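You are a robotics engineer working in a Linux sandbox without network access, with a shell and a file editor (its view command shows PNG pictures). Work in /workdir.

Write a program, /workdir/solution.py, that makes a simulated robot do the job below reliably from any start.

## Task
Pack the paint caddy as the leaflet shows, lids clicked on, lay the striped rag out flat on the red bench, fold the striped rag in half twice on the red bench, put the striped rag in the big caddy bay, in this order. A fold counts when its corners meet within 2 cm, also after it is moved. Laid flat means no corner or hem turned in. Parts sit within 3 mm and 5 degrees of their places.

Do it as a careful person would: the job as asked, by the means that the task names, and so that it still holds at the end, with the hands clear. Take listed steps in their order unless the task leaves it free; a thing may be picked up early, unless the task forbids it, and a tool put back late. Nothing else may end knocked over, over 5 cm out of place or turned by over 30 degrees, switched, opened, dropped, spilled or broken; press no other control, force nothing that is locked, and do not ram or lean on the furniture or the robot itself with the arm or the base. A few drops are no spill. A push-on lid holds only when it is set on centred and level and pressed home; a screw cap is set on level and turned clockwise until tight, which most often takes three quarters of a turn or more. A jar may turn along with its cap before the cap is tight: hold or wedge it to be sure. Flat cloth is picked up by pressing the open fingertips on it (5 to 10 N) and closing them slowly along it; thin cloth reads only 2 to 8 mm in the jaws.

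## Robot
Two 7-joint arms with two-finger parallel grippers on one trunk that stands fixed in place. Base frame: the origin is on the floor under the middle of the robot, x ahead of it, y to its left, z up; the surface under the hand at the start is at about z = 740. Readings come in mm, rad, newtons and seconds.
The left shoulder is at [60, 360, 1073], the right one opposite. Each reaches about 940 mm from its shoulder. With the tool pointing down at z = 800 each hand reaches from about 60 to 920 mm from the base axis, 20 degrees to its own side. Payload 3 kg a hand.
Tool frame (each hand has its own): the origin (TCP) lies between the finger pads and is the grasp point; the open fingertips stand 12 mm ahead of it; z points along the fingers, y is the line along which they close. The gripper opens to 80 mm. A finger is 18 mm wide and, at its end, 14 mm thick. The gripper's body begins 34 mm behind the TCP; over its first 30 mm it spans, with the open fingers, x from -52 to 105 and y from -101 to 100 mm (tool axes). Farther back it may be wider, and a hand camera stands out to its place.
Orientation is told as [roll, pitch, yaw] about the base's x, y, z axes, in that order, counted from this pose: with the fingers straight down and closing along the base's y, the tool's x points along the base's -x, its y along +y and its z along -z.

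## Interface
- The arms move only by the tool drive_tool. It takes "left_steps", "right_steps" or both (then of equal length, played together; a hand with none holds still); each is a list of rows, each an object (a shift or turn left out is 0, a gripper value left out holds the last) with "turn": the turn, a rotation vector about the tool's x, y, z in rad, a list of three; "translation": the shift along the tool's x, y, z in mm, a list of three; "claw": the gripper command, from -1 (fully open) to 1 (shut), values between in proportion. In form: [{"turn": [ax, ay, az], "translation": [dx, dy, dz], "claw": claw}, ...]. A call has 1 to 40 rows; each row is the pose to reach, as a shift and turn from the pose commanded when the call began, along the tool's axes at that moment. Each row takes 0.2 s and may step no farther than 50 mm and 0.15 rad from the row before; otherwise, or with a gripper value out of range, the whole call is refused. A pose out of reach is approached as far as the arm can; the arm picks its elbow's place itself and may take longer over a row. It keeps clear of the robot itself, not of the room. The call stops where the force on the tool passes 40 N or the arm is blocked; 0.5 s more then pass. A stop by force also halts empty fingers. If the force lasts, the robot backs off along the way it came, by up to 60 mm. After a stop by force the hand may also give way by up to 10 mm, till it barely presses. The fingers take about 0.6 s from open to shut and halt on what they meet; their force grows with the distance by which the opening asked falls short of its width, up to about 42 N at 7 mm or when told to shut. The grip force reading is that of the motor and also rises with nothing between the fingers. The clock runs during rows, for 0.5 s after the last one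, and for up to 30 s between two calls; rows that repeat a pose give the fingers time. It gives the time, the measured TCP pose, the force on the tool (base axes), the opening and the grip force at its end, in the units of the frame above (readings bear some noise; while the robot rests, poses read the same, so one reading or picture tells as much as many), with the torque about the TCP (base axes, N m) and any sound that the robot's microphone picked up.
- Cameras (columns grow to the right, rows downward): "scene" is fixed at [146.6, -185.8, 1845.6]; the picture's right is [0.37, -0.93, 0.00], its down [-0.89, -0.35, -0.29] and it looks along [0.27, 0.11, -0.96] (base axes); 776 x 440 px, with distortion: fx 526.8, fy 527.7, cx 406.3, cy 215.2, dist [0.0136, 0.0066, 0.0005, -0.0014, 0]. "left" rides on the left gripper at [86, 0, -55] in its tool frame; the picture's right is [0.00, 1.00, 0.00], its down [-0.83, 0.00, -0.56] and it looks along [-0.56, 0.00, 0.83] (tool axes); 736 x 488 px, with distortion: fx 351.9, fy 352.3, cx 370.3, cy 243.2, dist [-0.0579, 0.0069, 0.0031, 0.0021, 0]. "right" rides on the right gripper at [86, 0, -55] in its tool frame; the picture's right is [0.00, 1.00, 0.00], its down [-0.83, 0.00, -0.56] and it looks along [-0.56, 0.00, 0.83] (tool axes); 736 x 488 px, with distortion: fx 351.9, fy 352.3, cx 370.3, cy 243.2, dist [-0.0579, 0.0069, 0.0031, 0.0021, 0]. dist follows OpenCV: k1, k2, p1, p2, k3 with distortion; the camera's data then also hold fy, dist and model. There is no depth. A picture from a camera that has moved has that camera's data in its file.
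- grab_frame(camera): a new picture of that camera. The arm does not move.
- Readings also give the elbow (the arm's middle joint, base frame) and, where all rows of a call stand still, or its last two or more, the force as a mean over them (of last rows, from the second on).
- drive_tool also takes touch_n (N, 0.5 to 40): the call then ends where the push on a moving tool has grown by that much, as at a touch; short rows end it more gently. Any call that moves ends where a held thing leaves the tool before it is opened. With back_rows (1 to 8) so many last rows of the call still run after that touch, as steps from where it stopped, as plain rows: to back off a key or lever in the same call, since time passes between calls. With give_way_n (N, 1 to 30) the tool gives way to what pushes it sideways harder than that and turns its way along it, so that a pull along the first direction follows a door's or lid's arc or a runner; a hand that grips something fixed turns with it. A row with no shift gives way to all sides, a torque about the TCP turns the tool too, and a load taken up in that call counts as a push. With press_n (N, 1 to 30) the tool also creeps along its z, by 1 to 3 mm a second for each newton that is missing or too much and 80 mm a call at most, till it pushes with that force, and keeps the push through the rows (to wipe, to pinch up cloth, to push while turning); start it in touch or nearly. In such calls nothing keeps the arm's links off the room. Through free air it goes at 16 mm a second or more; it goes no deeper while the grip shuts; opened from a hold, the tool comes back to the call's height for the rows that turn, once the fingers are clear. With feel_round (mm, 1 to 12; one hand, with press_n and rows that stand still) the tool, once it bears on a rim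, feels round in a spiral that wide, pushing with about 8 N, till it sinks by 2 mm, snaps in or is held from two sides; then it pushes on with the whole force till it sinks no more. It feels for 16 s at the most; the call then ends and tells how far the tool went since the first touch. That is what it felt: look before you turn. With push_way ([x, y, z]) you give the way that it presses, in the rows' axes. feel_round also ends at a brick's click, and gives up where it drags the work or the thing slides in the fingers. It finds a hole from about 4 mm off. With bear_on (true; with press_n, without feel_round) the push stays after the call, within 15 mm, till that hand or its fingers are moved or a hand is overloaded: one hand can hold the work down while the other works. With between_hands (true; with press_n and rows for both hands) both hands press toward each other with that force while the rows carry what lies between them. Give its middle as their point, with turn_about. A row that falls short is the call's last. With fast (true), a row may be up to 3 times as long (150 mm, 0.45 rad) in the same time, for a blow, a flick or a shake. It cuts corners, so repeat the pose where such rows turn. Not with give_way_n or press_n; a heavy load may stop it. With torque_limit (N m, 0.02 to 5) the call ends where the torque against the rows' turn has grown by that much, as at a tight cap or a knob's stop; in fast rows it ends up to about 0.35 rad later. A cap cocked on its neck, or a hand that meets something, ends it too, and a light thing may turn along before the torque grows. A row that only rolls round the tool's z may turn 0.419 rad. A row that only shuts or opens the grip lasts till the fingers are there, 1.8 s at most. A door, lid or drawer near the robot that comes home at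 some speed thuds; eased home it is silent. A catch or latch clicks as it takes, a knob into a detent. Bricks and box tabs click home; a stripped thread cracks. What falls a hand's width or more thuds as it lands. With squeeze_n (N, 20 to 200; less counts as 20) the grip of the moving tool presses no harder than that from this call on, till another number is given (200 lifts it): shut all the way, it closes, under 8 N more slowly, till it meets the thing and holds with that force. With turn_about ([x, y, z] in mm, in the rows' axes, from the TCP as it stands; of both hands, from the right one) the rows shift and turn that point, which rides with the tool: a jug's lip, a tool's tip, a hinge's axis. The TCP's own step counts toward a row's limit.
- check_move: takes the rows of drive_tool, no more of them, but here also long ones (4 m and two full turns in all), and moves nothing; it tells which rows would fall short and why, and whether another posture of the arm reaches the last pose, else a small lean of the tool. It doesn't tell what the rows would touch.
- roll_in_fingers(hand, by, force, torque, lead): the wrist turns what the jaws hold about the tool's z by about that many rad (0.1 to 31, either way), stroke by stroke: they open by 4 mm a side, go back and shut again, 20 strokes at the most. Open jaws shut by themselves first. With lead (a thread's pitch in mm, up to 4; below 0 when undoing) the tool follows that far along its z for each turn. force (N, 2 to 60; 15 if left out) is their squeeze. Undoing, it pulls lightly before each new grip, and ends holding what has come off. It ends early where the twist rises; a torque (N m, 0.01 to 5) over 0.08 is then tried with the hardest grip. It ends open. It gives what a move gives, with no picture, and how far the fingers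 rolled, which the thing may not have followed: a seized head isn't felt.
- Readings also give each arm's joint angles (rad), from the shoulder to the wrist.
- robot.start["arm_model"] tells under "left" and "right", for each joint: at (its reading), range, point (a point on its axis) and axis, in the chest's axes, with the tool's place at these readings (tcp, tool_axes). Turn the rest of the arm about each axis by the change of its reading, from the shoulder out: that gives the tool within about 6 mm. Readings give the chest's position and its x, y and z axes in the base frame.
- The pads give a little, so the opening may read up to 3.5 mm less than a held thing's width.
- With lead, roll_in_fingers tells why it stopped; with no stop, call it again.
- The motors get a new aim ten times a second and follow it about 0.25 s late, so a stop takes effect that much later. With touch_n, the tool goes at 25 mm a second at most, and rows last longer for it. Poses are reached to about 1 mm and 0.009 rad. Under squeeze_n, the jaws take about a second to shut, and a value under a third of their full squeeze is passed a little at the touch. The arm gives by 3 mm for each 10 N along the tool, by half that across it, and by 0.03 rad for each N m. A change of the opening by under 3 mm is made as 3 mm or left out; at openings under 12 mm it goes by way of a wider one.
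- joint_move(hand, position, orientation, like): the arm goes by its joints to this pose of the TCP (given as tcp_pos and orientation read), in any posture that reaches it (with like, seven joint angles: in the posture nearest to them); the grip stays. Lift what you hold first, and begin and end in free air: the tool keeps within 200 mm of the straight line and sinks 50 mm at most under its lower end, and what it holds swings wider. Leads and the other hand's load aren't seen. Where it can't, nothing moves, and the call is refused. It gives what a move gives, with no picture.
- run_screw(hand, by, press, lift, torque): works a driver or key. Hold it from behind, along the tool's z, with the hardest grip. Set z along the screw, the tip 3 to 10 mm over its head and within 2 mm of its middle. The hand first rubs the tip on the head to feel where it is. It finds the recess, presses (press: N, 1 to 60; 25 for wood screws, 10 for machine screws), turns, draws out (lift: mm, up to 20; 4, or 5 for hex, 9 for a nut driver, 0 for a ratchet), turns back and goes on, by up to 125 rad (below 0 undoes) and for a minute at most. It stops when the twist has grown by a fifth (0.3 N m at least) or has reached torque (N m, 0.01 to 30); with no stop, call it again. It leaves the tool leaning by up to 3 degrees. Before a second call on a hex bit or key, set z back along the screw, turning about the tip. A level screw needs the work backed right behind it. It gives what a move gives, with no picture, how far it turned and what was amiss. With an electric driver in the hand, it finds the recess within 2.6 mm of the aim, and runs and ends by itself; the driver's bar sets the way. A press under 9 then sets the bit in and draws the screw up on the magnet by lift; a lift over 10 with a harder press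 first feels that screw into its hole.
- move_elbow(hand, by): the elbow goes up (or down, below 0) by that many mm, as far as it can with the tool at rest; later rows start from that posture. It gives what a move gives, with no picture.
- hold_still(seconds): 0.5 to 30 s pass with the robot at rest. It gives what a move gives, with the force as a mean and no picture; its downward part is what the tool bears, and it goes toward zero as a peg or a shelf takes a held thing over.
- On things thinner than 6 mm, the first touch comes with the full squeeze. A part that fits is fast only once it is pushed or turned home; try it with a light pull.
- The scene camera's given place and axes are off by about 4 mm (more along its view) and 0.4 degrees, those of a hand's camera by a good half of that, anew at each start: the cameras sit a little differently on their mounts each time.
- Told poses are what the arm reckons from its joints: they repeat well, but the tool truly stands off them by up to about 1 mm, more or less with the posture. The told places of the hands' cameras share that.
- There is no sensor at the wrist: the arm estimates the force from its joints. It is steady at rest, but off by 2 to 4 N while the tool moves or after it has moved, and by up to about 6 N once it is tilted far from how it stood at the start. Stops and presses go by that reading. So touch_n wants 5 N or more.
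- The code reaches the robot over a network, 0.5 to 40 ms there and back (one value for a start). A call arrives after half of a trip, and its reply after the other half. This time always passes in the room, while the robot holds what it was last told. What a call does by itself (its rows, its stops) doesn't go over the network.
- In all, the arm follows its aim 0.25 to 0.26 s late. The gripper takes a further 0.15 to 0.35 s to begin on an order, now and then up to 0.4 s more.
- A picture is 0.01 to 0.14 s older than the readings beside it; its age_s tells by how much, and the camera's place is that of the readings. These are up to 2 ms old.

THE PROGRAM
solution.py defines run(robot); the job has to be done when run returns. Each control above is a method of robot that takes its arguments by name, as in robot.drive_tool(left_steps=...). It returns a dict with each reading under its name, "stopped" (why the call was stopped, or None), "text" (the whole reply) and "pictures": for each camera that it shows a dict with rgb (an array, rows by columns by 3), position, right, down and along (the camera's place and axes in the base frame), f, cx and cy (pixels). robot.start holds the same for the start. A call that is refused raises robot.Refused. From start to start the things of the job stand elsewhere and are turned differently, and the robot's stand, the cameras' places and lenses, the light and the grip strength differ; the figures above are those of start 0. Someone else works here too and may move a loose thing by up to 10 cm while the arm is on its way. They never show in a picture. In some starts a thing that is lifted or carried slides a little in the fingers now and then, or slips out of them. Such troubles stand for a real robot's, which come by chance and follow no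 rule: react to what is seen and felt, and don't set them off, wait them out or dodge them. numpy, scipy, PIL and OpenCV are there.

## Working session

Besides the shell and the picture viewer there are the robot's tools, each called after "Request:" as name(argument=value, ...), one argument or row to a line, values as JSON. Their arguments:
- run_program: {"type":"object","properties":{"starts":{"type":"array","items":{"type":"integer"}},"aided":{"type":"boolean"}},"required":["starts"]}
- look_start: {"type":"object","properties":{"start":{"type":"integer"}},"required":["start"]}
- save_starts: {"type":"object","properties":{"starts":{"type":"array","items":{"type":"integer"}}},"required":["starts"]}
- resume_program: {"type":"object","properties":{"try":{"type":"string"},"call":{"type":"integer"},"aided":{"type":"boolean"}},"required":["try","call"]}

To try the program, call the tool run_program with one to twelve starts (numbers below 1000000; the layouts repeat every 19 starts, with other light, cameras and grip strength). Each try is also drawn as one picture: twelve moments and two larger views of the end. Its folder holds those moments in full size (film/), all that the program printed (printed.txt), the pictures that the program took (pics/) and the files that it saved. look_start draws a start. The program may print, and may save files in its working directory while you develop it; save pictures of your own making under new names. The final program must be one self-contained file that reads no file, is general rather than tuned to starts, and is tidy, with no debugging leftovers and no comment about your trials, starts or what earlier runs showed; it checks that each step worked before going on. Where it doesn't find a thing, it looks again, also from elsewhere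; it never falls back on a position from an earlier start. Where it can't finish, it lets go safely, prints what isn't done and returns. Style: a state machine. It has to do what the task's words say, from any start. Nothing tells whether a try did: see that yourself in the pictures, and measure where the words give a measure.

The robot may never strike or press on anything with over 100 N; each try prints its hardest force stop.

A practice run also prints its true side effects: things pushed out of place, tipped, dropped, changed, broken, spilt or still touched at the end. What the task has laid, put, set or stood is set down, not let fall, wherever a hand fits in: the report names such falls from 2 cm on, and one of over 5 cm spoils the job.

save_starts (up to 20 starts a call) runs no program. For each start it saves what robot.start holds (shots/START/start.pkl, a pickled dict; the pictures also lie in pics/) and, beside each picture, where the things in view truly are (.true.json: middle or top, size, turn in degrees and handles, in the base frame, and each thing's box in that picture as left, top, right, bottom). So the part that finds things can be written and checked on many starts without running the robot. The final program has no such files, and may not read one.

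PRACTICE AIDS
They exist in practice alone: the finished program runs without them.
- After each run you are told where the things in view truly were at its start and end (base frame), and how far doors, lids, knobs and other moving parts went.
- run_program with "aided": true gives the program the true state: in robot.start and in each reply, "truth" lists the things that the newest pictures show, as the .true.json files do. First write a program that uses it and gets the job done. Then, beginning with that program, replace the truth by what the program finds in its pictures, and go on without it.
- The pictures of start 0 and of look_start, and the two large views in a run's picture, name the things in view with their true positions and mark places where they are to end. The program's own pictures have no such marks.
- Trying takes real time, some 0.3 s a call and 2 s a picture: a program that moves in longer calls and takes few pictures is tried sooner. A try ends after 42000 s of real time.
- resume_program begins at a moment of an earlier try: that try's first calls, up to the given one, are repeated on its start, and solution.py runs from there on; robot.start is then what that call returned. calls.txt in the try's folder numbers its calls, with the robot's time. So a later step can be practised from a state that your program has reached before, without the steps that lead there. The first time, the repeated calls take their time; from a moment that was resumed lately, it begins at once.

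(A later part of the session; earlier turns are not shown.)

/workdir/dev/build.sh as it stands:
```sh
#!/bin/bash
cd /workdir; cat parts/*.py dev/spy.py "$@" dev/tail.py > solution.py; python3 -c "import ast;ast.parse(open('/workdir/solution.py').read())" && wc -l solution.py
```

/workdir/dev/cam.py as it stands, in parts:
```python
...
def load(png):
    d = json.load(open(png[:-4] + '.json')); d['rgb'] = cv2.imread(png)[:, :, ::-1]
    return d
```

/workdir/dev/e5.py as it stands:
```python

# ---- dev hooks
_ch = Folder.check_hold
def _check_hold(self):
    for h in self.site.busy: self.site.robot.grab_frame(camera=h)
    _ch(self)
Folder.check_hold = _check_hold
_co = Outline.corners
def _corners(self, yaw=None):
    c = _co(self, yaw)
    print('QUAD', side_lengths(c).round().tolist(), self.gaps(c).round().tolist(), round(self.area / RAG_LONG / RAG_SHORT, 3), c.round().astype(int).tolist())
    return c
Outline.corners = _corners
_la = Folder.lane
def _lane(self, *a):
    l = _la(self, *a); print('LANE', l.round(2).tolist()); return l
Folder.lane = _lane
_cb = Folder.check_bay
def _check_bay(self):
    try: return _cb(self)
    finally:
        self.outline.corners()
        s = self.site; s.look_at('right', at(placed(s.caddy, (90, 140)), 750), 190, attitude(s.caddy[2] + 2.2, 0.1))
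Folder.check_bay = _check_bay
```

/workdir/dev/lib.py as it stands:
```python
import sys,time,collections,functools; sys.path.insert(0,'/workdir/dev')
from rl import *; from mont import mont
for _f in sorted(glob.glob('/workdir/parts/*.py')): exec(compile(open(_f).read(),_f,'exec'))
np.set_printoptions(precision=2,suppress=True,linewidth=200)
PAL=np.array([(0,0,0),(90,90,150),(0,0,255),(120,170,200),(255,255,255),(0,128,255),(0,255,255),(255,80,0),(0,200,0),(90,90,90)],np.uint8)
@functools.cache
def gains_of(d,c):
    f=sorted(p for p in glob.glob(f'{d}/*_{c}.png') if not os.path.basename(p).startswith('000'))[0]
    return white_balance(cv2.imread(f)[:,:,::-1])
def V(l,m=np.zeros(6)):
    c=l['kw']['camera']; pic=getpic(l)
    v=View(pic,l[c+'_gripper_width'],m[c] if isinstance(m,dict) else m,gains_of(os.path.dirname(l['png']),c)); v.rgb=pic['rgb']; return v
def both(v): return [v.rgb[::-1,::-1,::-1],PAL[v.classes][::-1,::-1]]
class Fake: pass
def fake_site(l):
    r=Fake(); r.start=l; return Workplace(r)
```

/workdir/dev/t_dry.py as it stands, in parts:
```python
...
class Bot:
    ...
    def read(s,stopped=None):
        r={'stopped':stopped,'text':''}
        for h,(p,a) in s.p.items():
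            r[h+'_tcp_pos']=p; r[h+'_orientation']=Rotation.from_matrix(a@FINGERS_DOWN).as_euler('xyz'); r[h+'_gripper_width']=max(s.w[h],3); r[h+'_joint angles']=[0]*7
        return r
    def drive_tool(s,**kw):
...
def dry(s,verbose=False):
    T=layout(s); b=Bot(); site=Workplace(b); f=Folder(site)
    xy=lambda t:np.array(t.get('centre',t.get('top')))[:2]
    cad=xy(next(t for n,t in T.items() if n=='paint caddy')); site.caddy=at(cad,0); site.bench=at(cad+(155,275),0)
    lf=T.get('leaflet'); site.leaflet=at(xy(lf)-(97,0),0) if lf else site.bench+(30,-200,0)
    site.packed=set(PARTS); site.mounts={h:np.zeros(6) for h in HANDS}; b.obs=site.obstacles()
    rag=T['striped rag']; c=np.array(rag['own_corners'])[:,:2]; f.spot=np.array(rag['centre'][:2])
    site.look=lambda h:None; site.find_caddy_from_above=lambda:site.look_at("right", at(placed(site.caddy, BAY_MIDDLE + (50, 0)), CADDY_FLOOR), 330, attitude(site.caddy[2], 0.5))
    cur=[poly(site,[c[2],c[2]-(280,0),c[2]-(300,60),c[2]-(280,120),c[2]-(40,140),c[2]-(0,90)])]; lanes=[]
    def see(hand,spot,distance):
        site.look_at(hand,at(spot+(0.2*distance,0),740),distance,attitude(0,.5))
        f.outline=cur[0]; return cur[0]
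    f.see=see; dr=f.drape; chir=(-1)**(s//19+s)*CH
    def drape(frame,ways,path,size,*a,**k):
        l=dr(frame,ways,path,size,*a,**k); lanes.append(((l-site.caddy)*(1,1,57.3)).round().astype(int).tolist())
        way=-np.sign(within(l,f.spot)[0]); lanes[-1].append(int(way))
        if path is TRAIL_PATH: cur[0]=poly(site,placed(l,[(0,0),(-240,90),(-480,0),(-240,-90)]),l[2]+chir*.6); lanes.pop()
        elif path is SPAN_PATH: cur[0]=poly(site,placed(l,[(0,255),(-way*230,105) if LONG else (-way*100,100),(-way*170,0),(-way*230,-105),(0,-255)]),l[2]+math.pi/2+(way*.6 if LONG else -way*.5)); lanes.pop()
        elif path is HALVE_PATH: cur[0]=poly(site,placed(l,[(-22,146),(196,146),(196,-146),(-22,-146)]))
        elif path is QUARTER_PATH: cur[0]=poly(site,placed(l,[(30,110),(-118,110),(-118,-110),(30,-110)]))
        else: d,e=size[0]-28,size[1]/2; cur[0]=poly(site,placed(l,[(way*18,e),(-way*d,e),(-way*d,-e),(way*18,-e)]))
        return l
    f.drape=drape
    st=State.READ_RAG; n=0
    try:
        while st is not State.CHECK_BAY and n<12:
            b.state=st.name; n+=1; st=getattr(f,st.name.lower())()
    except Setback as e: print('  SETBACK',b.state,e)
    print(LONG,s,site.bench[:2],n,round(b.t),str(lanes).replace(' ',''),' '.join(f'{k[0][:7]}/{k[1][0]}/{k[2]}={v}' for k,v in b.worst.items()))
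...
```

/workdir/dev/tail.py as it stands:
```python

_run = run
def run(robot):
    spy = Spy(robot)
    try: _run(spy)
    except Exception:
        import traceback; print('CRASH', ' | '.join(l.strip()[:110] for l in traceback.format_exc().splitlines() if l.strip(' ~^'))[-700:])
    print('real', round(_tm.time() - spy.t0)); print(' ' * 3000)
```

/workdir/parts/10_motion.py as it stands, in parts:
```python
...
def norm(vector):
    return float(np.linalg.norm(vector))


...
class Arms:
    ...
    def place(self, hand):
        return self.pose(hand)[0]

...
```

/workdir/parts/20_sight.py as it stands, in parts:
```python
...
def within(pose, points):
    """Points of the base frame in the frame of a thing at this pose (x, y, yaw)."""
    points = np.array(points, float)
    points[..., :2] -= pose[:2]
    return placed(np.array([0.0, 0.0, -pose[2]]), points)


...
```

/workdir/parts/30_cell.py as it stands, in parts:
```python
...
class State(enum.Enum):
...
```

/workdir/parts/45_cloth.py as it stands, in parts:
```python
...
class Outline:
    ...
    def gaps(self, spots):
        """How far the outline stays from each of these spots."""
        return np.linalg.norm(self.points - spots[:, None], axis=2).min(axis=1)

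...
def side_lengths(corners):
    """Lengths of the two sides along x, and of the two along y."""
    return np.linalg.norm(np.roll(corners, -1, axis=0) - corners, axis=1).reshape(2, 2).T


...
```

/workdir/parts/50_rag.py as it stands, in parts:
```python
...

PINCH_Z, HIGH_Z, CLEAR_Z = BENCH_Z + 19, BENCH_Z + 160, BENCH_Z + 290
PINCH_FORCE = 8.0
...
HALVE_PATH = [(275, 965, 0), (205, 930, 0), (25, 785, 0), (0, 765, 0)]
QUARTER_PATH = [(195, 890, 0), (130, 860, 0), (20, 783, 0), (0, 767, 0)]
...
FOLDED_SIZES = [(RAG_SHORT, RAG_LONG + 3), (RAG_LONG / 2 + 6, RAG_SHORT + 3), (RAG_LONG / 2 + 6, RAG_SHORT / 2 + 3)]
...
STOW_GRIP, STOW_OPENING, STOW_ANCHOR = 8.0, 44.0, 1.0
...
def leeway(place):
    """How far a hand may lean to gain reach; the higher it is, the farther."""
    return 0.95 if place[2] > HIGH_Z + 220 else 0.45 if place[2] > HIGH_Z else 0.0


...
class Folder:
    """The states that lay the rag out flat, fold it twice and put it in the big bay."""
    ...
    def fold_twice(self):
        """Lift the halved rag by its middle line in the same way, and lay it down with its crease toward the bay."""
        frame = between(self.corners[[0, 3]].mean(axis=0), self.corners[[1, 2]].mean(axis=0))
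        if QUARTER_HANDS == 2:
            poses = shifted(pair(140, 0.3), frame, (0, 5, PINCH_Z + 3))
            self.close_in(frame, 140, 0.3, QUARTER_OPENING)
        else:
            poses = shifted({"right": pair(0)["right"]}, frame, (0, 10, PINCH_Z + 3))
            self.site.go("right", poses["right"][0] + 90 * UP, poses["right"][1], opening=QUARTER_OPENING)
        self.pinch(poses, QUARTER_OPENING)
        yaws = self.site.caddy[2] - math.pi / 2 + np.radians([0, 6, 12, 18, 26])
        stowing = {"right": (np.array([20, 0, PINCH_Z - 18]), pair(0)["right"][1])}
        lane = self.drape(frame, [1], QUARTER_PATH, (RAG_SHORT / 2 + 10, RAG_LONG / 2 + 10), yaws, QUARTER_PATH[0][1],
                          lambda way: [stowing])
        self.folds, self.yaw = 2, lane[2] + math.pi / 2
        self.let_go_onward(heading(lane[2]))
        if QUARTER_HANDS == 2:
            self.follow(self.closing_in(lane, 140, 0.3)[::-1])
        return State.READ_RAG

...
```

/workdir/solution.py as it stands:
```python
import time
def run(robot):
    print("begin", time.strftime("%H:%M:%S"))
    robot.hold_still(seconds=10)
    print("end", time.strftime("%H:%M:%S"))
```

```bash
cd /workdir; python3 - <<'E'
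p='parts/50_rag.py'; s=open(p).read()
s=s.replace("return 0.95 if place[2] > HIGH_Z + 220 else 0.45 if place[2] > HIGH_Z else 0.0","return np.interp(place[2] - BENCH_Z, (70, 190, 310, 400), (0.0, 0.45, 0.45, 0.95))")
s=s.replace("PINCH_Z, HIGH_Z, CLEAR_Z = BENCH_Z + 19, BENCH_Z + 160, BENCH_Z + 290","PINCH_Z, CLEAR_Z = BENCH_Z + 19, BENCH_Z + 290").replace("np.radians([0, 6, 12, 18, 26])","np.radians([0, 5, 10])")
open(p,'w').write(s)
import glob,json
tab={}
for k in range(19):
    for f in glob.glob(f'/workdir/shots/{k}/pics/*.true.json'):
        j=json.load(open(f)); j=j if isinstance(j,list) else j.get('things',j)
        for t in j:
            if t['name']=='striped rag': tab[k]=t['centre'][:2]
open('dev/e6.py','w').write('''
# ---- dev hooks
_TAB = np.array(%r)
_ch = Folder.check_hold
def _check_hold(self):
    for h in self.site.busy: self.site.robot.grab_frame(camera=h)
    _ch(self)
Folder.check_hold = _check_hold
def _true(f, tag, frame=None):
    t = f.site.robot.truth.get('striped rag')
    if t:
        c = np.array(t['own_corners'], float)
        if frame is not None: c = within(frame, c)
        d = c[:, None] - c
        print('TRUE', tag, c.round().astype(int).tolist(), 'xy', round(np.linalg.norm(d[..., :2], axis=2).max()), '3d', round(np.linalg.norm(d, axis=2).max()), t['lies_open'], t['top_z'])
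_ne = Folder.is_neat
def _is_neat(self):
    r = _ne(self); o = self.outline
    print('QUAD', self.folds, r, side_lengths(self.corners).round().tolist(), o.gaps(self.corners).round().tolist(), round(o.area / np.prod(FOLDED_SIZES[self.folds]), 3))
    if r or self.folds: _true(self, self.folds)
    return r
Folder.is_neat = _is_neat
_rs = run_states
CAP = 4300
def run_states(robot, steps, state):
    def wrap_(k, f):
        def g():
            print('==', k.name, getattr(f.__self__, 'name', ''), round(_tm.time() - robot.t0))
            if _tm.time() - robot.t0 > CAP and k.name not in ('READ_RAG', 'CHECK_BAY', 'STOW_RAG'): raise RuntimeError('cap')
            return f()
        return g
    if State.READ_RAG in steps: variant(robot)
    else: robot.layout = int(np.linalg.norm(_TAB - robot.truth['striped rag']['centre'][:2], axis=1).argmin()) if 'striped rag' in robot.truth else 0
    return _rs(robot, {k: wrap_(k, f) for k, f in steps.items()}, state)
def variant(robot): pass
''' % [tab[k] for k in range(19)])
open('dev/v024.py','w').write('''
def variant(robot):
    global QUARTER_HANDS, QUARTER_OPENING, STOW_GRIP, STOW_OPENING, STOW_ANCHOR, ROLLS
    k = robot.layout
    QUARTER_HANDS = 1 + k % 2
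    if k // 2 % 2: STOW_GRIP, STOW_OPENING, STOW_ANCHOR = 24.0, 58.0, 0.0
    QUARTER_OPENING = (76.0, 58.0)[k // 4 % 2]
    ROLLS = np.roll([0.0, 0.3, 0.55], k % 3)
    print('VARIANT', k, QUARTER_HANDS, QUARTER_OPENING, STOW_ANCHOR, ROLLS, 'squeeze' if k % 5 < 2 else '')
    if k % 5 < 2: robot.drive_tool(left_steps=[{}], right_steps=[{}], squeeze_n=20)
_dr = Folder.drape
def _drape(self, frame, ways, path, *a, **kw):
    if path is not QUARTER_PATH:
        l = _dr(self, frame, ways, path, *a, **kw); print('LANE', (l * (1, 1, 57.3)).round().tolist())
        if path is HALVE_PATH: _true(self, 'half', l)
        return l
    for roll in ROLLS:
        frame = _dr(self, frame, ways, [(t, z, roll * s) for (t, z, _), s in zip(path, (1, 1, 0.3, 0))], *a, **kw)
        _true(self, f'roll {roll}', frame)
    return frame
Folder.drape = _drape
''')
E
cd dev; export OMP_NUM_THREADS=1; (K="((1,1),)" python3 t_dry.py 8 &  K="((0,-1),)" python3 t_dry.py 13; wait); cd ..; dev/build.sh dev/e6.py dev/v024.py
```

```text
0 13 [720.  75.] 10 152 [[-75,615,-45,-1],[-115,455,0,-1],[-15,355,-85,1]] 
1 8 [770.  75.] 10 152 [[-155,405,0,-1],[-115,375,0,-1],[-15,345,-85,1]] 
2329 solution.py
```

```bash
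cd /workdir; tail -30 solution.py | head -12
```

```text
def variant(robot): pass

def variant(robot):
    global QUARTER_HANDS, QUARTER_OPENING, STOW_GRIP, STOW_OPENING, STOW_ANCHOR, ROLLS
    k = robot.layout
    QUARTER_HANDS = 1 + k % 2
    if k // 2 % 2: STOW_GRIP, STOW_OPENING, STOW_ANCHOR = 24.0, 58.0, 0.0
    QUARTER_OPENING = (76.0, 58.0)[k // 4 % 2]
    ROLLS = np.roll([0.0, 0.3, 0.55], k % 3)
    print('VARIANT', k, QUARTER_HANDS, QUARTER_OPENING, STOW_ANCHOR, ROLLS, 'squeeze' if k % 5 < 2 else '')
    if k % 5 < 2: robot.drive_tool(left_steps=[{}], right_steps=[{}], squeeze_n=20)
_dr = Folder.drape
```

Request:
run_program(
  starts=[26,27,29,30,32,33,54,43,42,44,47,53],
  aided=true,
)

```text
start 26: the program ran to its end; ended at 930 s after 563 calls; force stops 0; side effects: none; picture: runs/026_start26/film.png
truly, at the start (base frame, mm): green sample pot middle [509.0, 517.0, 771.0], turned 143.0 degrees; blue sample pot middle [616.0, 440.0, 771.0], turned 124.0 degrees; yellow sample pot middle [719.0, 365.0, 771.0], turned -21.0 degrees; orange sample pot middle [662.0, 254.0, 771.0], turned -140.0 degrees; sash brush middle [563.0, 48.0, 748.0], turned -96.0 degrees; green pot lid middle [397.0, 218.0, 747.0], turned 58.0 degrees; blue pot lid middle [437.0, 344.0, 747.0], turned 112.0 degrees; yellow pot lid middle [532.0, 331.0, 747.0], turned 39.0 degrees; orange pot lid middle [502.0, 223.0, 747.0], turned -139.0 degrees; striped rag middle [689.0, 161.0, 758.0], its own corners [[598.0, 166.0, 741.0], [647.0, 205.0, 741.0], [834.0, 206.0, 741.0], [650.0, 69.0, 741.0]], 26% lying open; red bench top [720.0, 25.0, 740.0], turned -90.0 degrees; big caddy bay top [565.0, -181.0, 746.0], turned -90.0 degrees; paint caddy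 middle [565.0, -250.0, 758.0], turned -90.0 degrees
truly, at the end (base frame, mm): green sample pot middle [464.0, -325.0, 777.0], turned 144.0 degrees; blue sample pot middle [532.0, -323.0, 777.0], turned 123.0 degrees; yellow sample pot middle [600.0, -324.0, 777.0], turned -21.0 degrees; orange sample pot middle [668.0, -324.0, 777.0], turned 33.0 degrees; sash brush middle [565.0, -387.0, 768.0], turned -90.0 degrees; green pot lid middle [464.0, -325.0, 806.0], turned 58.0 degrees; blue pot lid middle [532.0, -323.0, 806.0], turned 111.0 degrees; yellow pot lid middle [600.0, -324.0, 806.0], turned 12.0 degrees; orange pot lid middle [668.0, -324.0, 806.0], turned -126.0 degrees; striped rag middle [553.0, 375.0, 749.0], its own corners [[574.0, 180.0, 751.0], [534.0, 362.0, 743.0], [541.0, 449.0, 749.0], [607.0, 262.0, 755.0]], 40% lying open; red bench top [720.0, 25.0, 740.0], turned -90.0 degrees; big caddy bay top [565.0, -180.0, 746.0], turned -90.0 degrees

start 27: the program ran to its end; ended at 763 s after 458 calls; force stops 0; side effects: pc rag is still touched; picture: runs/026_start27/film.png
truly, at the start (base frame, mm): green sample pot middle [544.0, 562.0, 771.0], turned 48.0 degrees; blue sample pot middle [455.0, 542.0, 771.0], turned -68.0 degrees; yellow sample pot middle [770.0, 431.0, 771.0], turned -11.0 degrees; orange sample pot middle [783.0, 341.0, 771.0], turned 138.0 degrees; sash brush middle [666.0, 72.0, 748.0], turned 72.0 degrees; green pot lid middle [476.0, 427.0, 747.0], turned -121.0 degrees; blue pot lid middle [467.0, 184.0, 747.0], turned -8.0 degrees; yellow pot lid middle [575.0, 430.0, 747.0], turned -164.0 degrees; orange pot lid middle [565.0, 198.0, 747.0], turned -96.0 degrees; striped rag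 middle [731.0, 196.0, 756.0], its own corners [[611.0, 206.0, 741.0], [693.0, 259.0, 742.0], [886.0, 237.0, 741.0], [778.0, 119.0, 777.0]], 23% lying open; red bench top [770.0, 75.0, 740.0], turned -90.0 degrees; big caddy bay top [615.0, -131.0, 746.0], turned -90.0 degrees; paint caddy middle [615.0, -200.0, 758.0], turned -90.0 degrees
truly, at the end (base frame, mm): green sample pot middle [514.0, -270.0, 777.0], turned 47.0 degrees; blue sample pot middle [581.0, -270.0, 777.0], turned -71.0 degrees; yellow sample pot middle [651.0, -272.0, 777.0], turned -12.0 degrees; orange sample pot middle [717.0, -273.0, 777.0], turned 170.0 degrees; sash brush middle [614.0, -334.0, 768.0], turned -90.0 degrees; green pot lid middle [514.0, -270.0, 806.0], turned -122.0 degrees; blue pot lid middle [581.0, -270.0, 806.0], turned -8.0 degrees; yellow pot lid middle [651.0, -272.0, 806.0], turned -165.0 degrees; orange pot lid middle [717.0, -273.0, 806.0], turned -108.0 degrees; striped rag middle [606.0, 389.0, 752.0], its own corners [[557.0, 165.0, 741.0], [666.0, 279.0, 761.0], [630.0, 598.0, 753.0], [571.0, 426.0, 745.0]], 46% lying open; red bench top [770.0, 75.0, 740.0], turned -90.0 degrees; big caddy bay top [616.0, -128.0, 746.0], turned -90.0 degrees

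start 29: the program ran to its end; ended at 753 s after 464 calls; force stops 0; side effects: pc rag is still touched; picture: runs/026_start29/film.png
truly, at the start (base frame, mm): green sample pot middle [347.0, 362.0, 771.0], turned -130.0 degrees; blue sample pot middle [376.0, 480.0, 771.0], turned 117.0 degrees; yellow sample pot middle [636.0, 238.0, 771.0], turned 118.0 degrees; orange sample pot middle [482.0, 471.0, 771.0], turned 11.0 degrees; sash brush middle [406.0, -22.0, 748.0], turned 115.0 degrees; green pot lid middle [337.0, 268.0, 747.0], turned -8.0 degrees; blue pot lid middle [379.0, 97.0, 747.0], turned 55.0 degrees; yellow pot lid middle [503.0, 225.0, 747.0], turned 122.0 degrees; orange pot lid middle [356.0, 186.0, 747.0], turned -83.0 degrees; striped rag middle [581.0, 96.0, 756.0], its own corners [[461.0, 106.0, 741.0], [543.0, 159.0, 742.0], [736.0, 137.0, 741.0], [628.0, 19.0, 777.0]], 23% lying open; red bench top [620.0, -25.0, 740.0], turned -90.0 degrees; big caddy bay top [465.0, -231.0, 746.0], turned -90.0 degrees; paint caddy middle [465.0, -300.0, 758.0], turned -90.0 degrees; leaflet middle [755.0, -344.0, 873.0], turned -90.0 degrees
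truly, at the end (base frame, mm): green sample pot middle [362.0, -376.0, 777.0], turned -131.0 degrees; blue sample pot middle [430.0, -374.0, 777.0], turned 117.0 degrees; yellow sample pot middle [500.0, -375.0, 777.0], turned 118.0 degrees; orange sample pot middle [567.0, -374.0, 777.0], turned 11.0 degrees; sash brush middle [465.0, -439.0, 768.0], turned -90.0 degrees; green pot lid middle [362.0, -376.0, 806.0], turned 59.0 degrees; blue pot lid middle [430.0, -374.0, 806.0], turned 78.0 degrees; yellow pot lid middle [500.0, -375.0, 806.0], turned 178.0 degrees; orange pot lid middle [567.0, -374.0, 806.0], turned -82.0 degrees; striped rag middle [596.0, 165.0, 745.0], its own corners [[807.0, 256.0, 742.0], [738.0, 101.0, 748.0], [431.0, 204.0, 744.0], [396.0, 271.0, 741.0]], 66% lying open; red bench top [620.0, -25.0, 740.0], turned -90.0 degrees; big caddy bay top [465.0, -231.0, 746.0], turned -90.0 degrees; tape measure middle [1100.0, 50.0, 791.0], turned 130.0 degrees; hammer middle [1150.0, 330.0, 774.0], turned 98.0 degrees

start 30: the program ran to its end; ended at 800 s after 542 calls; force stops 0; side effects: pc rag is still touched; picture: runs/026_start30/film.png
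truly, at the start (base frame, mm): green sample pot middle [474.0, 281.0, 771.0], turned 70.0 degrees; blue sample pot middle [694.0, 164.0, 771.0], turned 98.0 degrees; yellow sample pot middle [354.0, 273.0, 771.0], turned 61.0 degrees; orange sample pot middle [591.0, 254.0, 771.0], turned -138.0 degrees; sash brush middle [383.0, -32.0, 748.0], turned 179.0 degrees; green pot lid middle [384.0, 176.0, 747.0], turned 130.0 degrees; blue pot lid middle [295.0, 27.0, 747.0], turned 126.0 degrees; yellow pot lid middle [480.0, 425.0, 747.0], turned 64.0 degrees; orange pot lid middle [539.0, -80.0, 747.0], turned -43.0 degrees; striped rag middle [581.0, 46.0, 756.0], its own corners [[461.0, 56.0, 741.0], [543.0, 109.0, 742.0], [736.0, 87.0, 741.0], [628.0, -31.0, 777.0]], 23% lying open; red bench top [620.0, -75.0, 740.0], turned -90.0 degrees; big caddy bay top [465.0, -281.0, 746.0], turned -90.0 degrees; paint caddy middle [465.0, -350.0, 758.0], turned -90.0 degrees; leaflet middle [806.0, -305.0, 873.0], turned -104.0 degrees
truly, at the end (base frame, mm): yellow sample pot middle [499.0, -424.0, 777.0], turned 61.0 degrees; orange sample pot middle [568.0, -424.0, 777.0], turned -138.0 degrees; sash brush middle [464.0, -488.0, 768.0], turned -89.0 degrees; green pot lid middle [362.0, -424.0, 806.0], turned 130.0 degrees; blue pot lid middle [430.0, -423.0, 806.0], turned 126.0 degrees; yellow pot lid middle [499.0, -424.0, 806.0], turned 76.0 degrees; orange pot lid middle [568.0, -424.0, 806.0], turned -99.0 degrees; striped rag middle [508.0, 207.0, 748.0], its own corners [[427.0, -15.0, 750.0], [608.0, 95.0, 741.0], [428.0, 443.0, 741.0], [629.0, 291.0, 757.0]], 51% lying open; red bench top [620.0, -75.0, 740.0], turned -90.0 degrees; big caddy bay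 top [465.0, -281.0, 746.0], turned -90.0 degrees; paint caddy middle [464.0, -350.0, 758.0], turned -90.0 degrees

start 32: the program ran to its end; ended at 756 s after 445 calls; force stops 0; side effects: pc rag is still touched; picture: runs/026_start32/film.png
truly, at the start (base frame, mm): green sample pot middle [774.0, 391.0, 771.0], turned 17.0 degrees; blue sample pot middle [520.0, 525.0, 771.0], turned 135.0 degrees; yellow sample pot middle [657.0, 419.0, 771.0], turned -12.0 degrees; orange sample pot middle [699.0, 304.0, 771.0], turned 152.0 degrees; sash brush middle [584.0, 47.0, 748.0], turned -76.0 degrees; green pot lid middle [552.0, 334.0, 747.0], turned -31.0 degrees; blue pot lid middle [496.0, 207.0, 747.0], turned 54.0 degrees; yellow pot lid middle [434.0, 363.0, 747.0], turned 84.0 degrees; orange pot lid middle [407.0, 240.0, 747.0], turned -81.0 degrees; striped rag middle [669.0, 177.0, 761.0], its own corners [[555.0, 180.0, 741.0], [632.0, 237.0, 741.0], [817.0, 233.0, 741.0], [674.0, 68.0, 755.0]], 24% lying open; red bench top [720.0, 75.0, 740.0], turned -90.0 degrees; big caddy bay top [565.0, -131.0, 746.0], turned -90.0 degrees; paint caddy middle [565.0, -200.0, 758.0], turned -90.0 degrees; leaflet middle [878.0, -270.0, 873.0], turned -73.0 degrees
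truly, at the end (base frame, mm): green sample pot middle [463.0, -274.0, 777.0], turned 16.0 degrees; blue sample pot middle [532.0, -273.0, 777.0], turned 135.0 degrees; yellow sample pot middle [600.0, -274.0, 777.0], turned -11.0 degrees; orange sample pot middle [668.0, -274.0, 777.0], turned 152.0 degrees; sash brush middle [566.0, -338.0, 768.0], turned -89.0 degrees; green pot lid middle [463.0, -274.0, 806.0], turned -30.0 degrees; blue pot lid middle [532.0, -273.0, 806.0], turned 54.0 degrees; yellow pot lid middle [600.0, -274.0, 806.0], turned 84.0 degrees; orange pot lid middle [668.0, -274.0, 806.0], turned -80.0 degrees; striped rag middle [576.0, 422.0, 752.0], its own corners [[430.0, 426.0, 741.0], [555.0, 603.0, 749.0], [546.0, 339.0, 742.0], [661.0, 210.0, 750.0]], 49% lying open; red bench top [720.0, 75.0, 740.0], turned -90.0 degrees; big caddy bay top [565.0, -130.0, 746.0], turned -90.0 degrees

start 33: the program ran to its end; ended at 814 s after 536 calls; force stops 0; side effects: none; picture: runs/026_start33/film.png
truly, at the start (base frame, mm): green sample pot middle [766.0, 357.0, 771.0], turned 48.0 degrees; blue sample pot middle [401.0, 142.0, 771.0], turned 3.0 degrees; yellow sample pot middle [485.0, 227.0, 771.0], turned -152.0 degrees; orange sample pot middle [407.0, 424.0, 771.0], turned -97.0 degrees; sash brush middle [474.0, -41.0, 748.0], turned -179.0 degrees; green pot lid middle [392.0, 244.0, 747.0], turned -120.0 degrees; blue pot lid middle [655.0, 274.0, 747.0], turned 152.0 degrees; yellow pot lid middle [625.0, 414.0, 747.0], turned 149.0 degrees; orange pot lid middle [403.0, -79.0, 747.0], turned -96.0 degrees; striped rag middle [631.0, 46.0, 756.0], its own corners [[511.0, 56.0, 741.0], [593.0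, 109.0, 742.0], [786.0, 87.0, 741.0], [678.0, -31.0, 777.0]], 23% lying open; red bench top [670.0, -75.0, 740.0], turned -90.0 degrees; big caddy bay top [515.0, -281.0, 746.0], turned -90.0 degrees; paint caddy middle [515.0, -350.0, 758.0], turned -90.0 degrees; leaflet middle [840.0, -385.0, 873.0], turned -98.0 degrees
truly, at the end (base frame, mm): green sample pot middle [412.0, -427.0, 777.0], turned 50.0 degrees; blue sample pot middle [481.0, -425.0, 777.0], turned 4.0 degrees; yellow sample pot middle [548.0, -425.0, 777.0], turned -150.0 degrees; orange sample pot middle [618.0, -425.0, 777.0], turned -99.0 degrees; sash brush middle [515.0, -489.0, 768.0], turned -89.0 degrees; green pot lid middle [412.0, -427.0, 806.0], turned -119.0 degrees; blue pot lid middle [481.0, -425.0, 806.0], turned 164.0 degrees; yellow pot lid middle [548.0, -425.0, 806.0], turned 162.0 degrees; orange pot lid middle [618.0, -425.0, 806.0], turned -99.0 degrees; striped rag middle [509.0, 308.0, 754.0], its own corners [[417.0, 309.0, 742.0], [533.0, 207.0, 741.0], [465.0, 152.0, 749.0], [426.0, 301.0, 744.0]], 29% lying open; red bench top [670.0, -75.0, 740.0], turned -90.0 degrees; big caddy bay top [514.0, -282.0, 746.0], turned -90.0 degrees

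start 54: the program ran to its end; ended at 776 s after 616 calls; force stops 19, the hardest at 177 N; side effects: none; picture: runs/026_start54/film.png
truly, at the start (base frame, mm): green sample pot middle [728.0, 128.0, 771.0], turned 36.0 degrees; blue sample pot middle [487.0, 106.0, 771.0], turned -89.0 degrees; yellow sample pot middle [514.0, 263.0, 771.0], turned -94.0 degrees; orange sample pot middle [611.0, 190.0, 771.0], turned 124.0 degrees; sash brush middle [615.0, -186.0, 748.0], turned -84.0 degrees; green pot lid middle [428.0, 211.0, 747.0], turned -63.0 degrees; blue pot lid middle [530.0, -100.0, 747.0], turned 18.0 degrees; yellow pot lid middle [624.0, 292.0, 747.0], turned 100.0 degrees; orange pot lid middle [432.0, -90.0, 747.0], turned 167.0 degrees; striped rag middle [699.0, 21.0, 758.0], its own corners [[577.0, 34.0, 741.0], [664.0, 85.0, 741.0], [828.0, 89.0, 741.0], [697.0, 5.0, 786.0]], 22% lying open; red bench top [720.0, -125.0, 740.0], turned -90.0 degrees; big caddy bay top [565.0, -331.0, 746.0], turned -90.0 degrees; paint caddy middle [565.0, -400.0, 758.0], turned -90.0 degrees
truly, at the end (base frame, mm): green sample pot middle [463.0, -474.0, 777.0], turned 35.0 degrees; blue sample pot middle [531.0, -474.0, 777.0], turned -89.0 degrees; yellow sample pot middle [599.0, -475.0, 777.0], turned -71.0 degrees; orange sample pot middle [668.0, -476.0, 777.0], turned 124.0 degrees; sash brush middle [582.0, -400.0, 754.0], turned -87.0 degrees; green pot lid middle [463.0, -474.0, 806.0], turned -61.0 degrees; blue pot lid middle [531.0, -474.0, 806.0], turned 17.0 degrees; yellow pot lid middle [599.0, -475.0, 806.0], turned 35.0 degrees; orange pot lid middle [668.0, -476.0, 806.0], turned 167.0 degrees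; striped rag middle [699.0, 21.0, 758.0], its own corners [[577.0, 34.0, 741.0], [664.0, 85.0, 741.0], [828.0, 89.0, 741.0], [697.0, 5.0, 786.0]], 22% lying open; red bench top [720.0, -125.0, 740.0], turned -90.0 degrees; big caddy bay top [565.0, -331.0, 746.0], turned -90.0 degrees; paint caddy middle [565.0, -400.0, 758.0], turned -90.0 degrees; leaflet middle [885.0, -395.0, 873.0], turned -99.0 degrees

start 43: the program ran to its end; ended at 779 s after 467 calls; force stops 0; side effects: pc rag is still touched; picture: runs/026_start43/film.png
truly, at the start (base frame, mm): green sample pot middle [407.0, 326.0, 771.0], turned -139.0 degrees; blue sample pot middle [515.0, 496.0, 771.0], turned -39.0 degrees; yellow sample pot middle [701.0, 390.0, 771.0], turned -10.0 degrees; orange sample pot middle [664.0, 276.0, 771.0], turned -111.0 degrees; sash brush middle [525.0, -55.0, 748.0], turned 75.0 degrees; green pot lid middle [538.0, 240.0, 747.0], turned -62.0 degrees; blue pot lid middle [489.0, 83.0, 747.0], turned 46.0 degrees; yellow pot lid middle [531.0, 371.0, 747.0], turned -18.0 degrees; orange pot lid middle [428.0, 213.0, 747.0], turned -63.0 degrees; striped rag middle [681.0, 96.0, 756.0], its own corners [[561.0, 106.0, 741.0], [643.0, 159.0, 742.0], [836.0, 137.0, 741.0], [728.0, 19.0, 777.0]], 23% lying open; red bench top [720.0, -25.0, 740.0], turned -90.0 degrees; big caddy bay top [565.0, -231.0, 746.0], turned -90.0 degrees; paint caddy middle [565.0, -300.0, 758.0], turned -90.0 degrees; leaflet middle [921.0, -229.0, 873.0], turned -97.0 degrees
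truly, at the end (base frame, mm): green sample pot middle [464.0, -373.0, 777.0], turned -142.0 degrees; blue sample pot middle [532.0, -373.0, 777.0], turned -37.0 degrees; yellow sample pot middle [600.0, -374.0, 777.0], turned -11.0 degrees; orange sample pot middle [668.0, -374.0, 777.0], turned -158.0 degrees; sash brush middle [565.0, -438.0, 768.0], turned -90.0 degrees; green pot lid middle [464.0, -373.0, 806.0], turned -75.0 degrees; blue pot lid middle [532.0, -373.0, 806.0], turned 48.0 degrees; yellow pot lid middle [600.0, -374.0, 806.0], turned -18.0 degrees; orange pot lid middle [668.0, -374.0, 806.0], turned -62.0 degrees; striped rag middle [578.0, 316.0, 755.0], its own corners [[555.0, 235.0, 741.0], [651.0, 134.0, 758.0], [528.0, 354.0, 748.0], [558.0, 516.0, 769.0]], 51% lying open; red bench top [720.0, -25.0, 740.0], turned -90.0 degrees; big caddy bay top [565.0, -230.0, 746.0], turned -90.0 degrees

start 42: the program ran to its end; ended at 786 s after 456 calls; force stops 0; side effects: none; picture: runs/026_start42/film.png
truly, at the start (base frame, mm): green sample pot middle [681.0, 237.0, 771.0], turned -92.0 degrees; blue sample pot middle [508.0, 75.0, 771.0], turned 86.0 degrees; yellow sample pot middle [443.0, 447.0, 771.0], turned -145.0 degrees; orange sample pot middle [589.0, 295.0, 771.0], turned -28.0 degrees; sash brush middle [582.0, -127.0, 748.0], turned -87.0 degrees; green pot lid middle [570.0, 171.0, 747.0], turned 64.0 degrees; blue pot lid middle [472.0, -10.0, 747.0], turned -112.0 degrees; yellow pot lid middle [438.0, 229.0, 747.0], turned 106.0 degrees; orange pot lid middle [616.0, 415.0, 747.0], turned -107.0 degrees; striped rag middle [681.0, 46.0, 756.0], its own corners [[561.0, 56.0, 741.0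], [642.0, 109.0, 742.0], [836.0, 87.0, 741.0], [728.0, -31.0, 777.0]], 23% lying open; red bench top [720.0, -75.0, 740.0], turned -90.0 degrees; big caddy bay top [565.0, -281.0, 746.0], turned -90.0 degrees; paint caddy middle [565.0, -350.0, 758.0], turned -90.0 degrees; leaflet middle [850.0, -331.0, 873.0], turned -82.0 degrees
truly, at the end (base frame, mm): green sample pot middle [463.0, -423.0, 777.0], turned -93.0 degrees; blue sample pot middle [532.0, -422.0, 777.0], turned 85.0 degrees; yellow sample pot middle [600.0, -425.0, 777.0], turned -168.0 degrees; orange sample pot middle [668.0, -424.0, 777.0], turned -29.0 degrees; sash brush middle [565.0, -486.0, 768.0], turned -90.0 degrees; green pot lid middle [463.0, -423.0, 806.0], turned 109.0 degrees; blue pot lid middle [532.0, -422.0, 806.0], turned -112.0 degrees; yellow pot lid middle [600.0, -425.0, 806.0], turned 105.0 degrees; orange pot lid middle [668.0, -424.0, 806.0], turned -105.0 degrees; striped rag middle [560.0, 186.0, 742.0], its own corners [[412.0, -29.0, 745.0], [702.0, -26.0, 745.0], [702.0, 404.0, 741.0], [422.0, 393.0, 741.0]], 98% lying open; red bench top [720.0, -75.0, 740.0], turned -90.0 degrees; big caddy bay top [565.0, -279.0, 746.0], turned -90.0 degrees; paint caddy middle [565.0, -348.0, 758.0], turned -90.0 degrees; leaflet middle [850.0, -331.0, 873.0], turned -82.0 degrees

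start 44: the program ran to its end; ended at 474 s after 366 calls; force stops 0; side effects: pc rag is still touched; picture: runs/026_start44/film.png
truly, at the start (base frame, mm): green sample pot middle [560.0, 497.0, 771.0], turned -17.0 degrees; blue sample pot middle [488.0, 310.0, 771.0], turned 176.0 degrees; yellow sample pot middle [393.0, 546.0, 771.0], turned 97.0 degrees; orange sample pot middle [431.0, 393.0, 771.0], turned 54.0 degrees; sash brush middle [586.0, 66.0, 748.0], turned 97.0 degrees; green pot lid middle [649.0, 396.0, 747.0], turned 71.0 degrees; blue pot lid middle [378.0, 99.0, 747.0], turned -68.0 degrees; yellow pot lid middle [523.0, 396.0, 747.0], turned -10.0 degrees; orange pot lid middle [427.0, 216.0, 747.0], turned -110.0 degrees; striped rag middle [631.0, 196.0, 756.0], its own corners [[511.0, 206.0, 741.0], [593.0, 259.0, 742.0], [786.0, 237.0, 741.0], [678.0, 119.0, 777.0]], 23% lying open; red bench top [670.0, 75.0, 740.0], turned -90.0 degrees; big caddy bay top [515.0, -131.0, 746.0], turned -90.0 degrees; paint caddy middle [515.0, -200.0, 758.0], turned -90.0 degrees
truly, at the end (base frame, mm): green sample pot middle [413.0, -273.0, 777.0], turned -16.0 degrees; blue sample pot middle [481.0, -273.0, 777.0], turned 168.0 degrees; yellow sample pot middle [550.0, -274.0, 777.0], turned 98.0 degrees; orange sample pot middle [618.0, -273.0, 777.0], turned 55.0 degrees; sash brush middle [516.0, -337.0, 768.0], turned -90.0 degrees; green pot lid middle [413.0, -273.0, 806.0], turned 71.0 degrees; blue pot lid middle [481.0, -273.0, 806.0], turned -69.0 degrees; yellow pot lid middle [550.0, -274.0, 806.0], turned -8.0 degrees; orange pot lid middle [618.0, -273.0, 806.0], turned -109.0 degrees; striped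 rag middle [529.0, 238.0, 810.0], its own corners [[406.0, 87.0, 905.0], [630.0, 180.0, 954.0], [571.0, 372.0, 780.0], [510.0, 275.0, 747.0]], 33% lying open; red bench top [670.0, 75.0, 740.0], turned -90.0 degrees; big caddy bay top [515.0, -130.0, 746.0], turned -90.0 degrees; paint caddy middle [515.0, -199.0, 758.0], turned -90.0 degrees

start 47: the program ran to its end; ended at 744 s after 424 calls; force stops 0; side effects: none; picture: runs/026_start47/film.png
truly, at the start (base frame, mm): green sample pot middle [479.0, 191.0, 771.0], turned -9.0 degrees; blue sample pot middle [604.0, 316.0, 771.0], turned -62.0 degrees; yellow sample pot middle [380.0, 408.0, 771.0], turned -61.0 degrees; orange sample pot middle [456.0, 80.0, 771.0], turned 76.0 degrees; sash brush middle [486.0, -114.0, 748.0], turned -90.0 degrees; green pot lid middle [582.0, 219.0, 747.0], turned -164.0 degrees; blue pot lid middle [461.0, -21.0, 747.0], turned -41.0 degrees; yellow pot lid middle [524.0, 443.0, 747.0], turned -158.0 degrees; orange pot lid middle [459.0, 313.0, 747.0], turned 36.0 degrees; striped rag middle [631.0, 46.0, 756.0], its own corners [[511.0, 56.0, 741.0], [593.0, 109.0, 742.0], [786.0, 87.0, 741.0], [678.0, -31.0, 777.0]], 23% lying open; red bench top [670.0, -75.0, 740.0], turned -90.0 degrees; big caddy bay top [515.0, -281.0, 746.0], turned -90.0 degrees; paint caddy middle [515.0, -350.0, 758.0], turned -90.0 degrees; leaflet middle [778.0, -428.0, 873.0], turned -91.0 degrees
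truly, at the end (base frame, mm): green sample pot middle [412.0, -425.0, 777.0], turned -10.0 degrees; blue sample pot middle [480.0, -423.0, 777.0], turned -62.0 degrees; yellow sample pot middle [550.0, -424.0, 777.0], turned -60.0 degrees; orange sample pot middle [618.0, -424.0, 777.0], turned 77.0 degrees; sash brush middle [514.0, -487.0, 768.0], turned -90.0 degrees; green pot lid middle [412.0, -425.0, 806.0], turned -165.0 degrees; blue pot lid middle [480.0, -423.0, 806.0], turned -41.0 degrees; yellow pot lid middle [550.0, -424.0, 806.0], turned -169.0 degrees; orange pot lid middle [618.0, -424.0, 806.0], turned 25.0 degrees; striped rag middle [515.0, 276.0, 754.0], its own corners [[452.0, 151.0, 741.0], [541.0, 116.0, 747.0], [534.0, 314.0, 741.0], [510.0, 462.0, 741.0]], 39% lying open; red bench top [670.0, -75.0, 740.0], turned -90.0 degrees; big caddy bay top [515.0, -280.0, 746.0], turned -90.0 degrees

start 53: the program ran to its end; ended at 298 s after 143 calls; force stops 23, the hardest at 150 N; side effects: none; picture: runs/026_start53/film.png
truly, at the start (base frame, mm): green sample pot middle [600.0, 513.0, 771.0], turned 169.0 degrees; blue sample pot middle [857.0, 444.0, 771.0], turned 175.0 degrees; yellow sample pot middle [487.0, 220.0, 771.0], turned 29.0 degrees; orange sample pot middle [804.0, 340.0, 771.0], turned -88.0 degrees; sash brush middle [544.0, 30.0, 748.0], turned -99.0 degrees; green pot lid middle [640.0, 424.0, 747.0], turned 7.0 degrees; blue pot lid middle [528.0, 128.0, 747.0], turned -65.0 degrees; yellow pot lid middle [469.0, 567.0, 747.0], turned 144.0 degrees; orange pot lid middle [542.0, 321.0, 747.0], turned -140.0 degrees; striped rag middle [731.0, 196.0, 756.0], its own corners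 [[611.0, 206.0, 741.0], [693.0, 259.0, 742.0], [886.0, 237.0, 741.0], [778.0, 119.0, 777.0]], 23% lying open; red bench top [770.0, 75.0, 740.0], turned -90.0 degrees; big caddy bay top [615.0, -131.0, 746.0], turned -90.0 degrees; paint caddy middle [615.0, -200.0, 758.0], turned -90.0 degrees; leaflet middle [935.0, -250.0, 873.0], turned -86.0 degrees
truly, at the end (base frame, mm): green sample pot middle [513.0, 235.0, 771.0], turned -13.0 degrees; blue sample pot middle [857.0, 444.0, 771.0], turned 175.0 degrees; yellow sample pot middle [648.0, -275.0, 777.0], turned 29.0 degrees; orange sample pot middle [717.0, -275.0, 777.0], turned -88.0 degrees; sash brush middle [544.0, 30.0, 748.0], turned -99.0 degrees; green pot lid middle [640.0, 424.0, 747.0], turned 7.0 degrees; blue pot lid middle [528.0, 128.0, 747.0], turned -65.0 degrees; yellow pot lid middle [469.0, 567.0, 747.0], turned 144.0 degrees; orange pot lid middle [542.0, 321.0, 747.0], turned -140.0 degrees; striped rag middle [731.0, 196.0, 756.0], its own corners [[611.0, 206.0, 741.0], [693.0, 259.0, 742.0], [886.0, 237.0, 741.0], [778.0, 119.0, 777.0]], 23% lying open; red bench top [770.0, 75.0, 740.0], turned -90.0 degrees; big caddy bay top [615.0, -131.0, 746.0], turned -90.0 degrees; paint caddy middle [615.0, -200.0, 758.0], turned -90.0 degrees
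```

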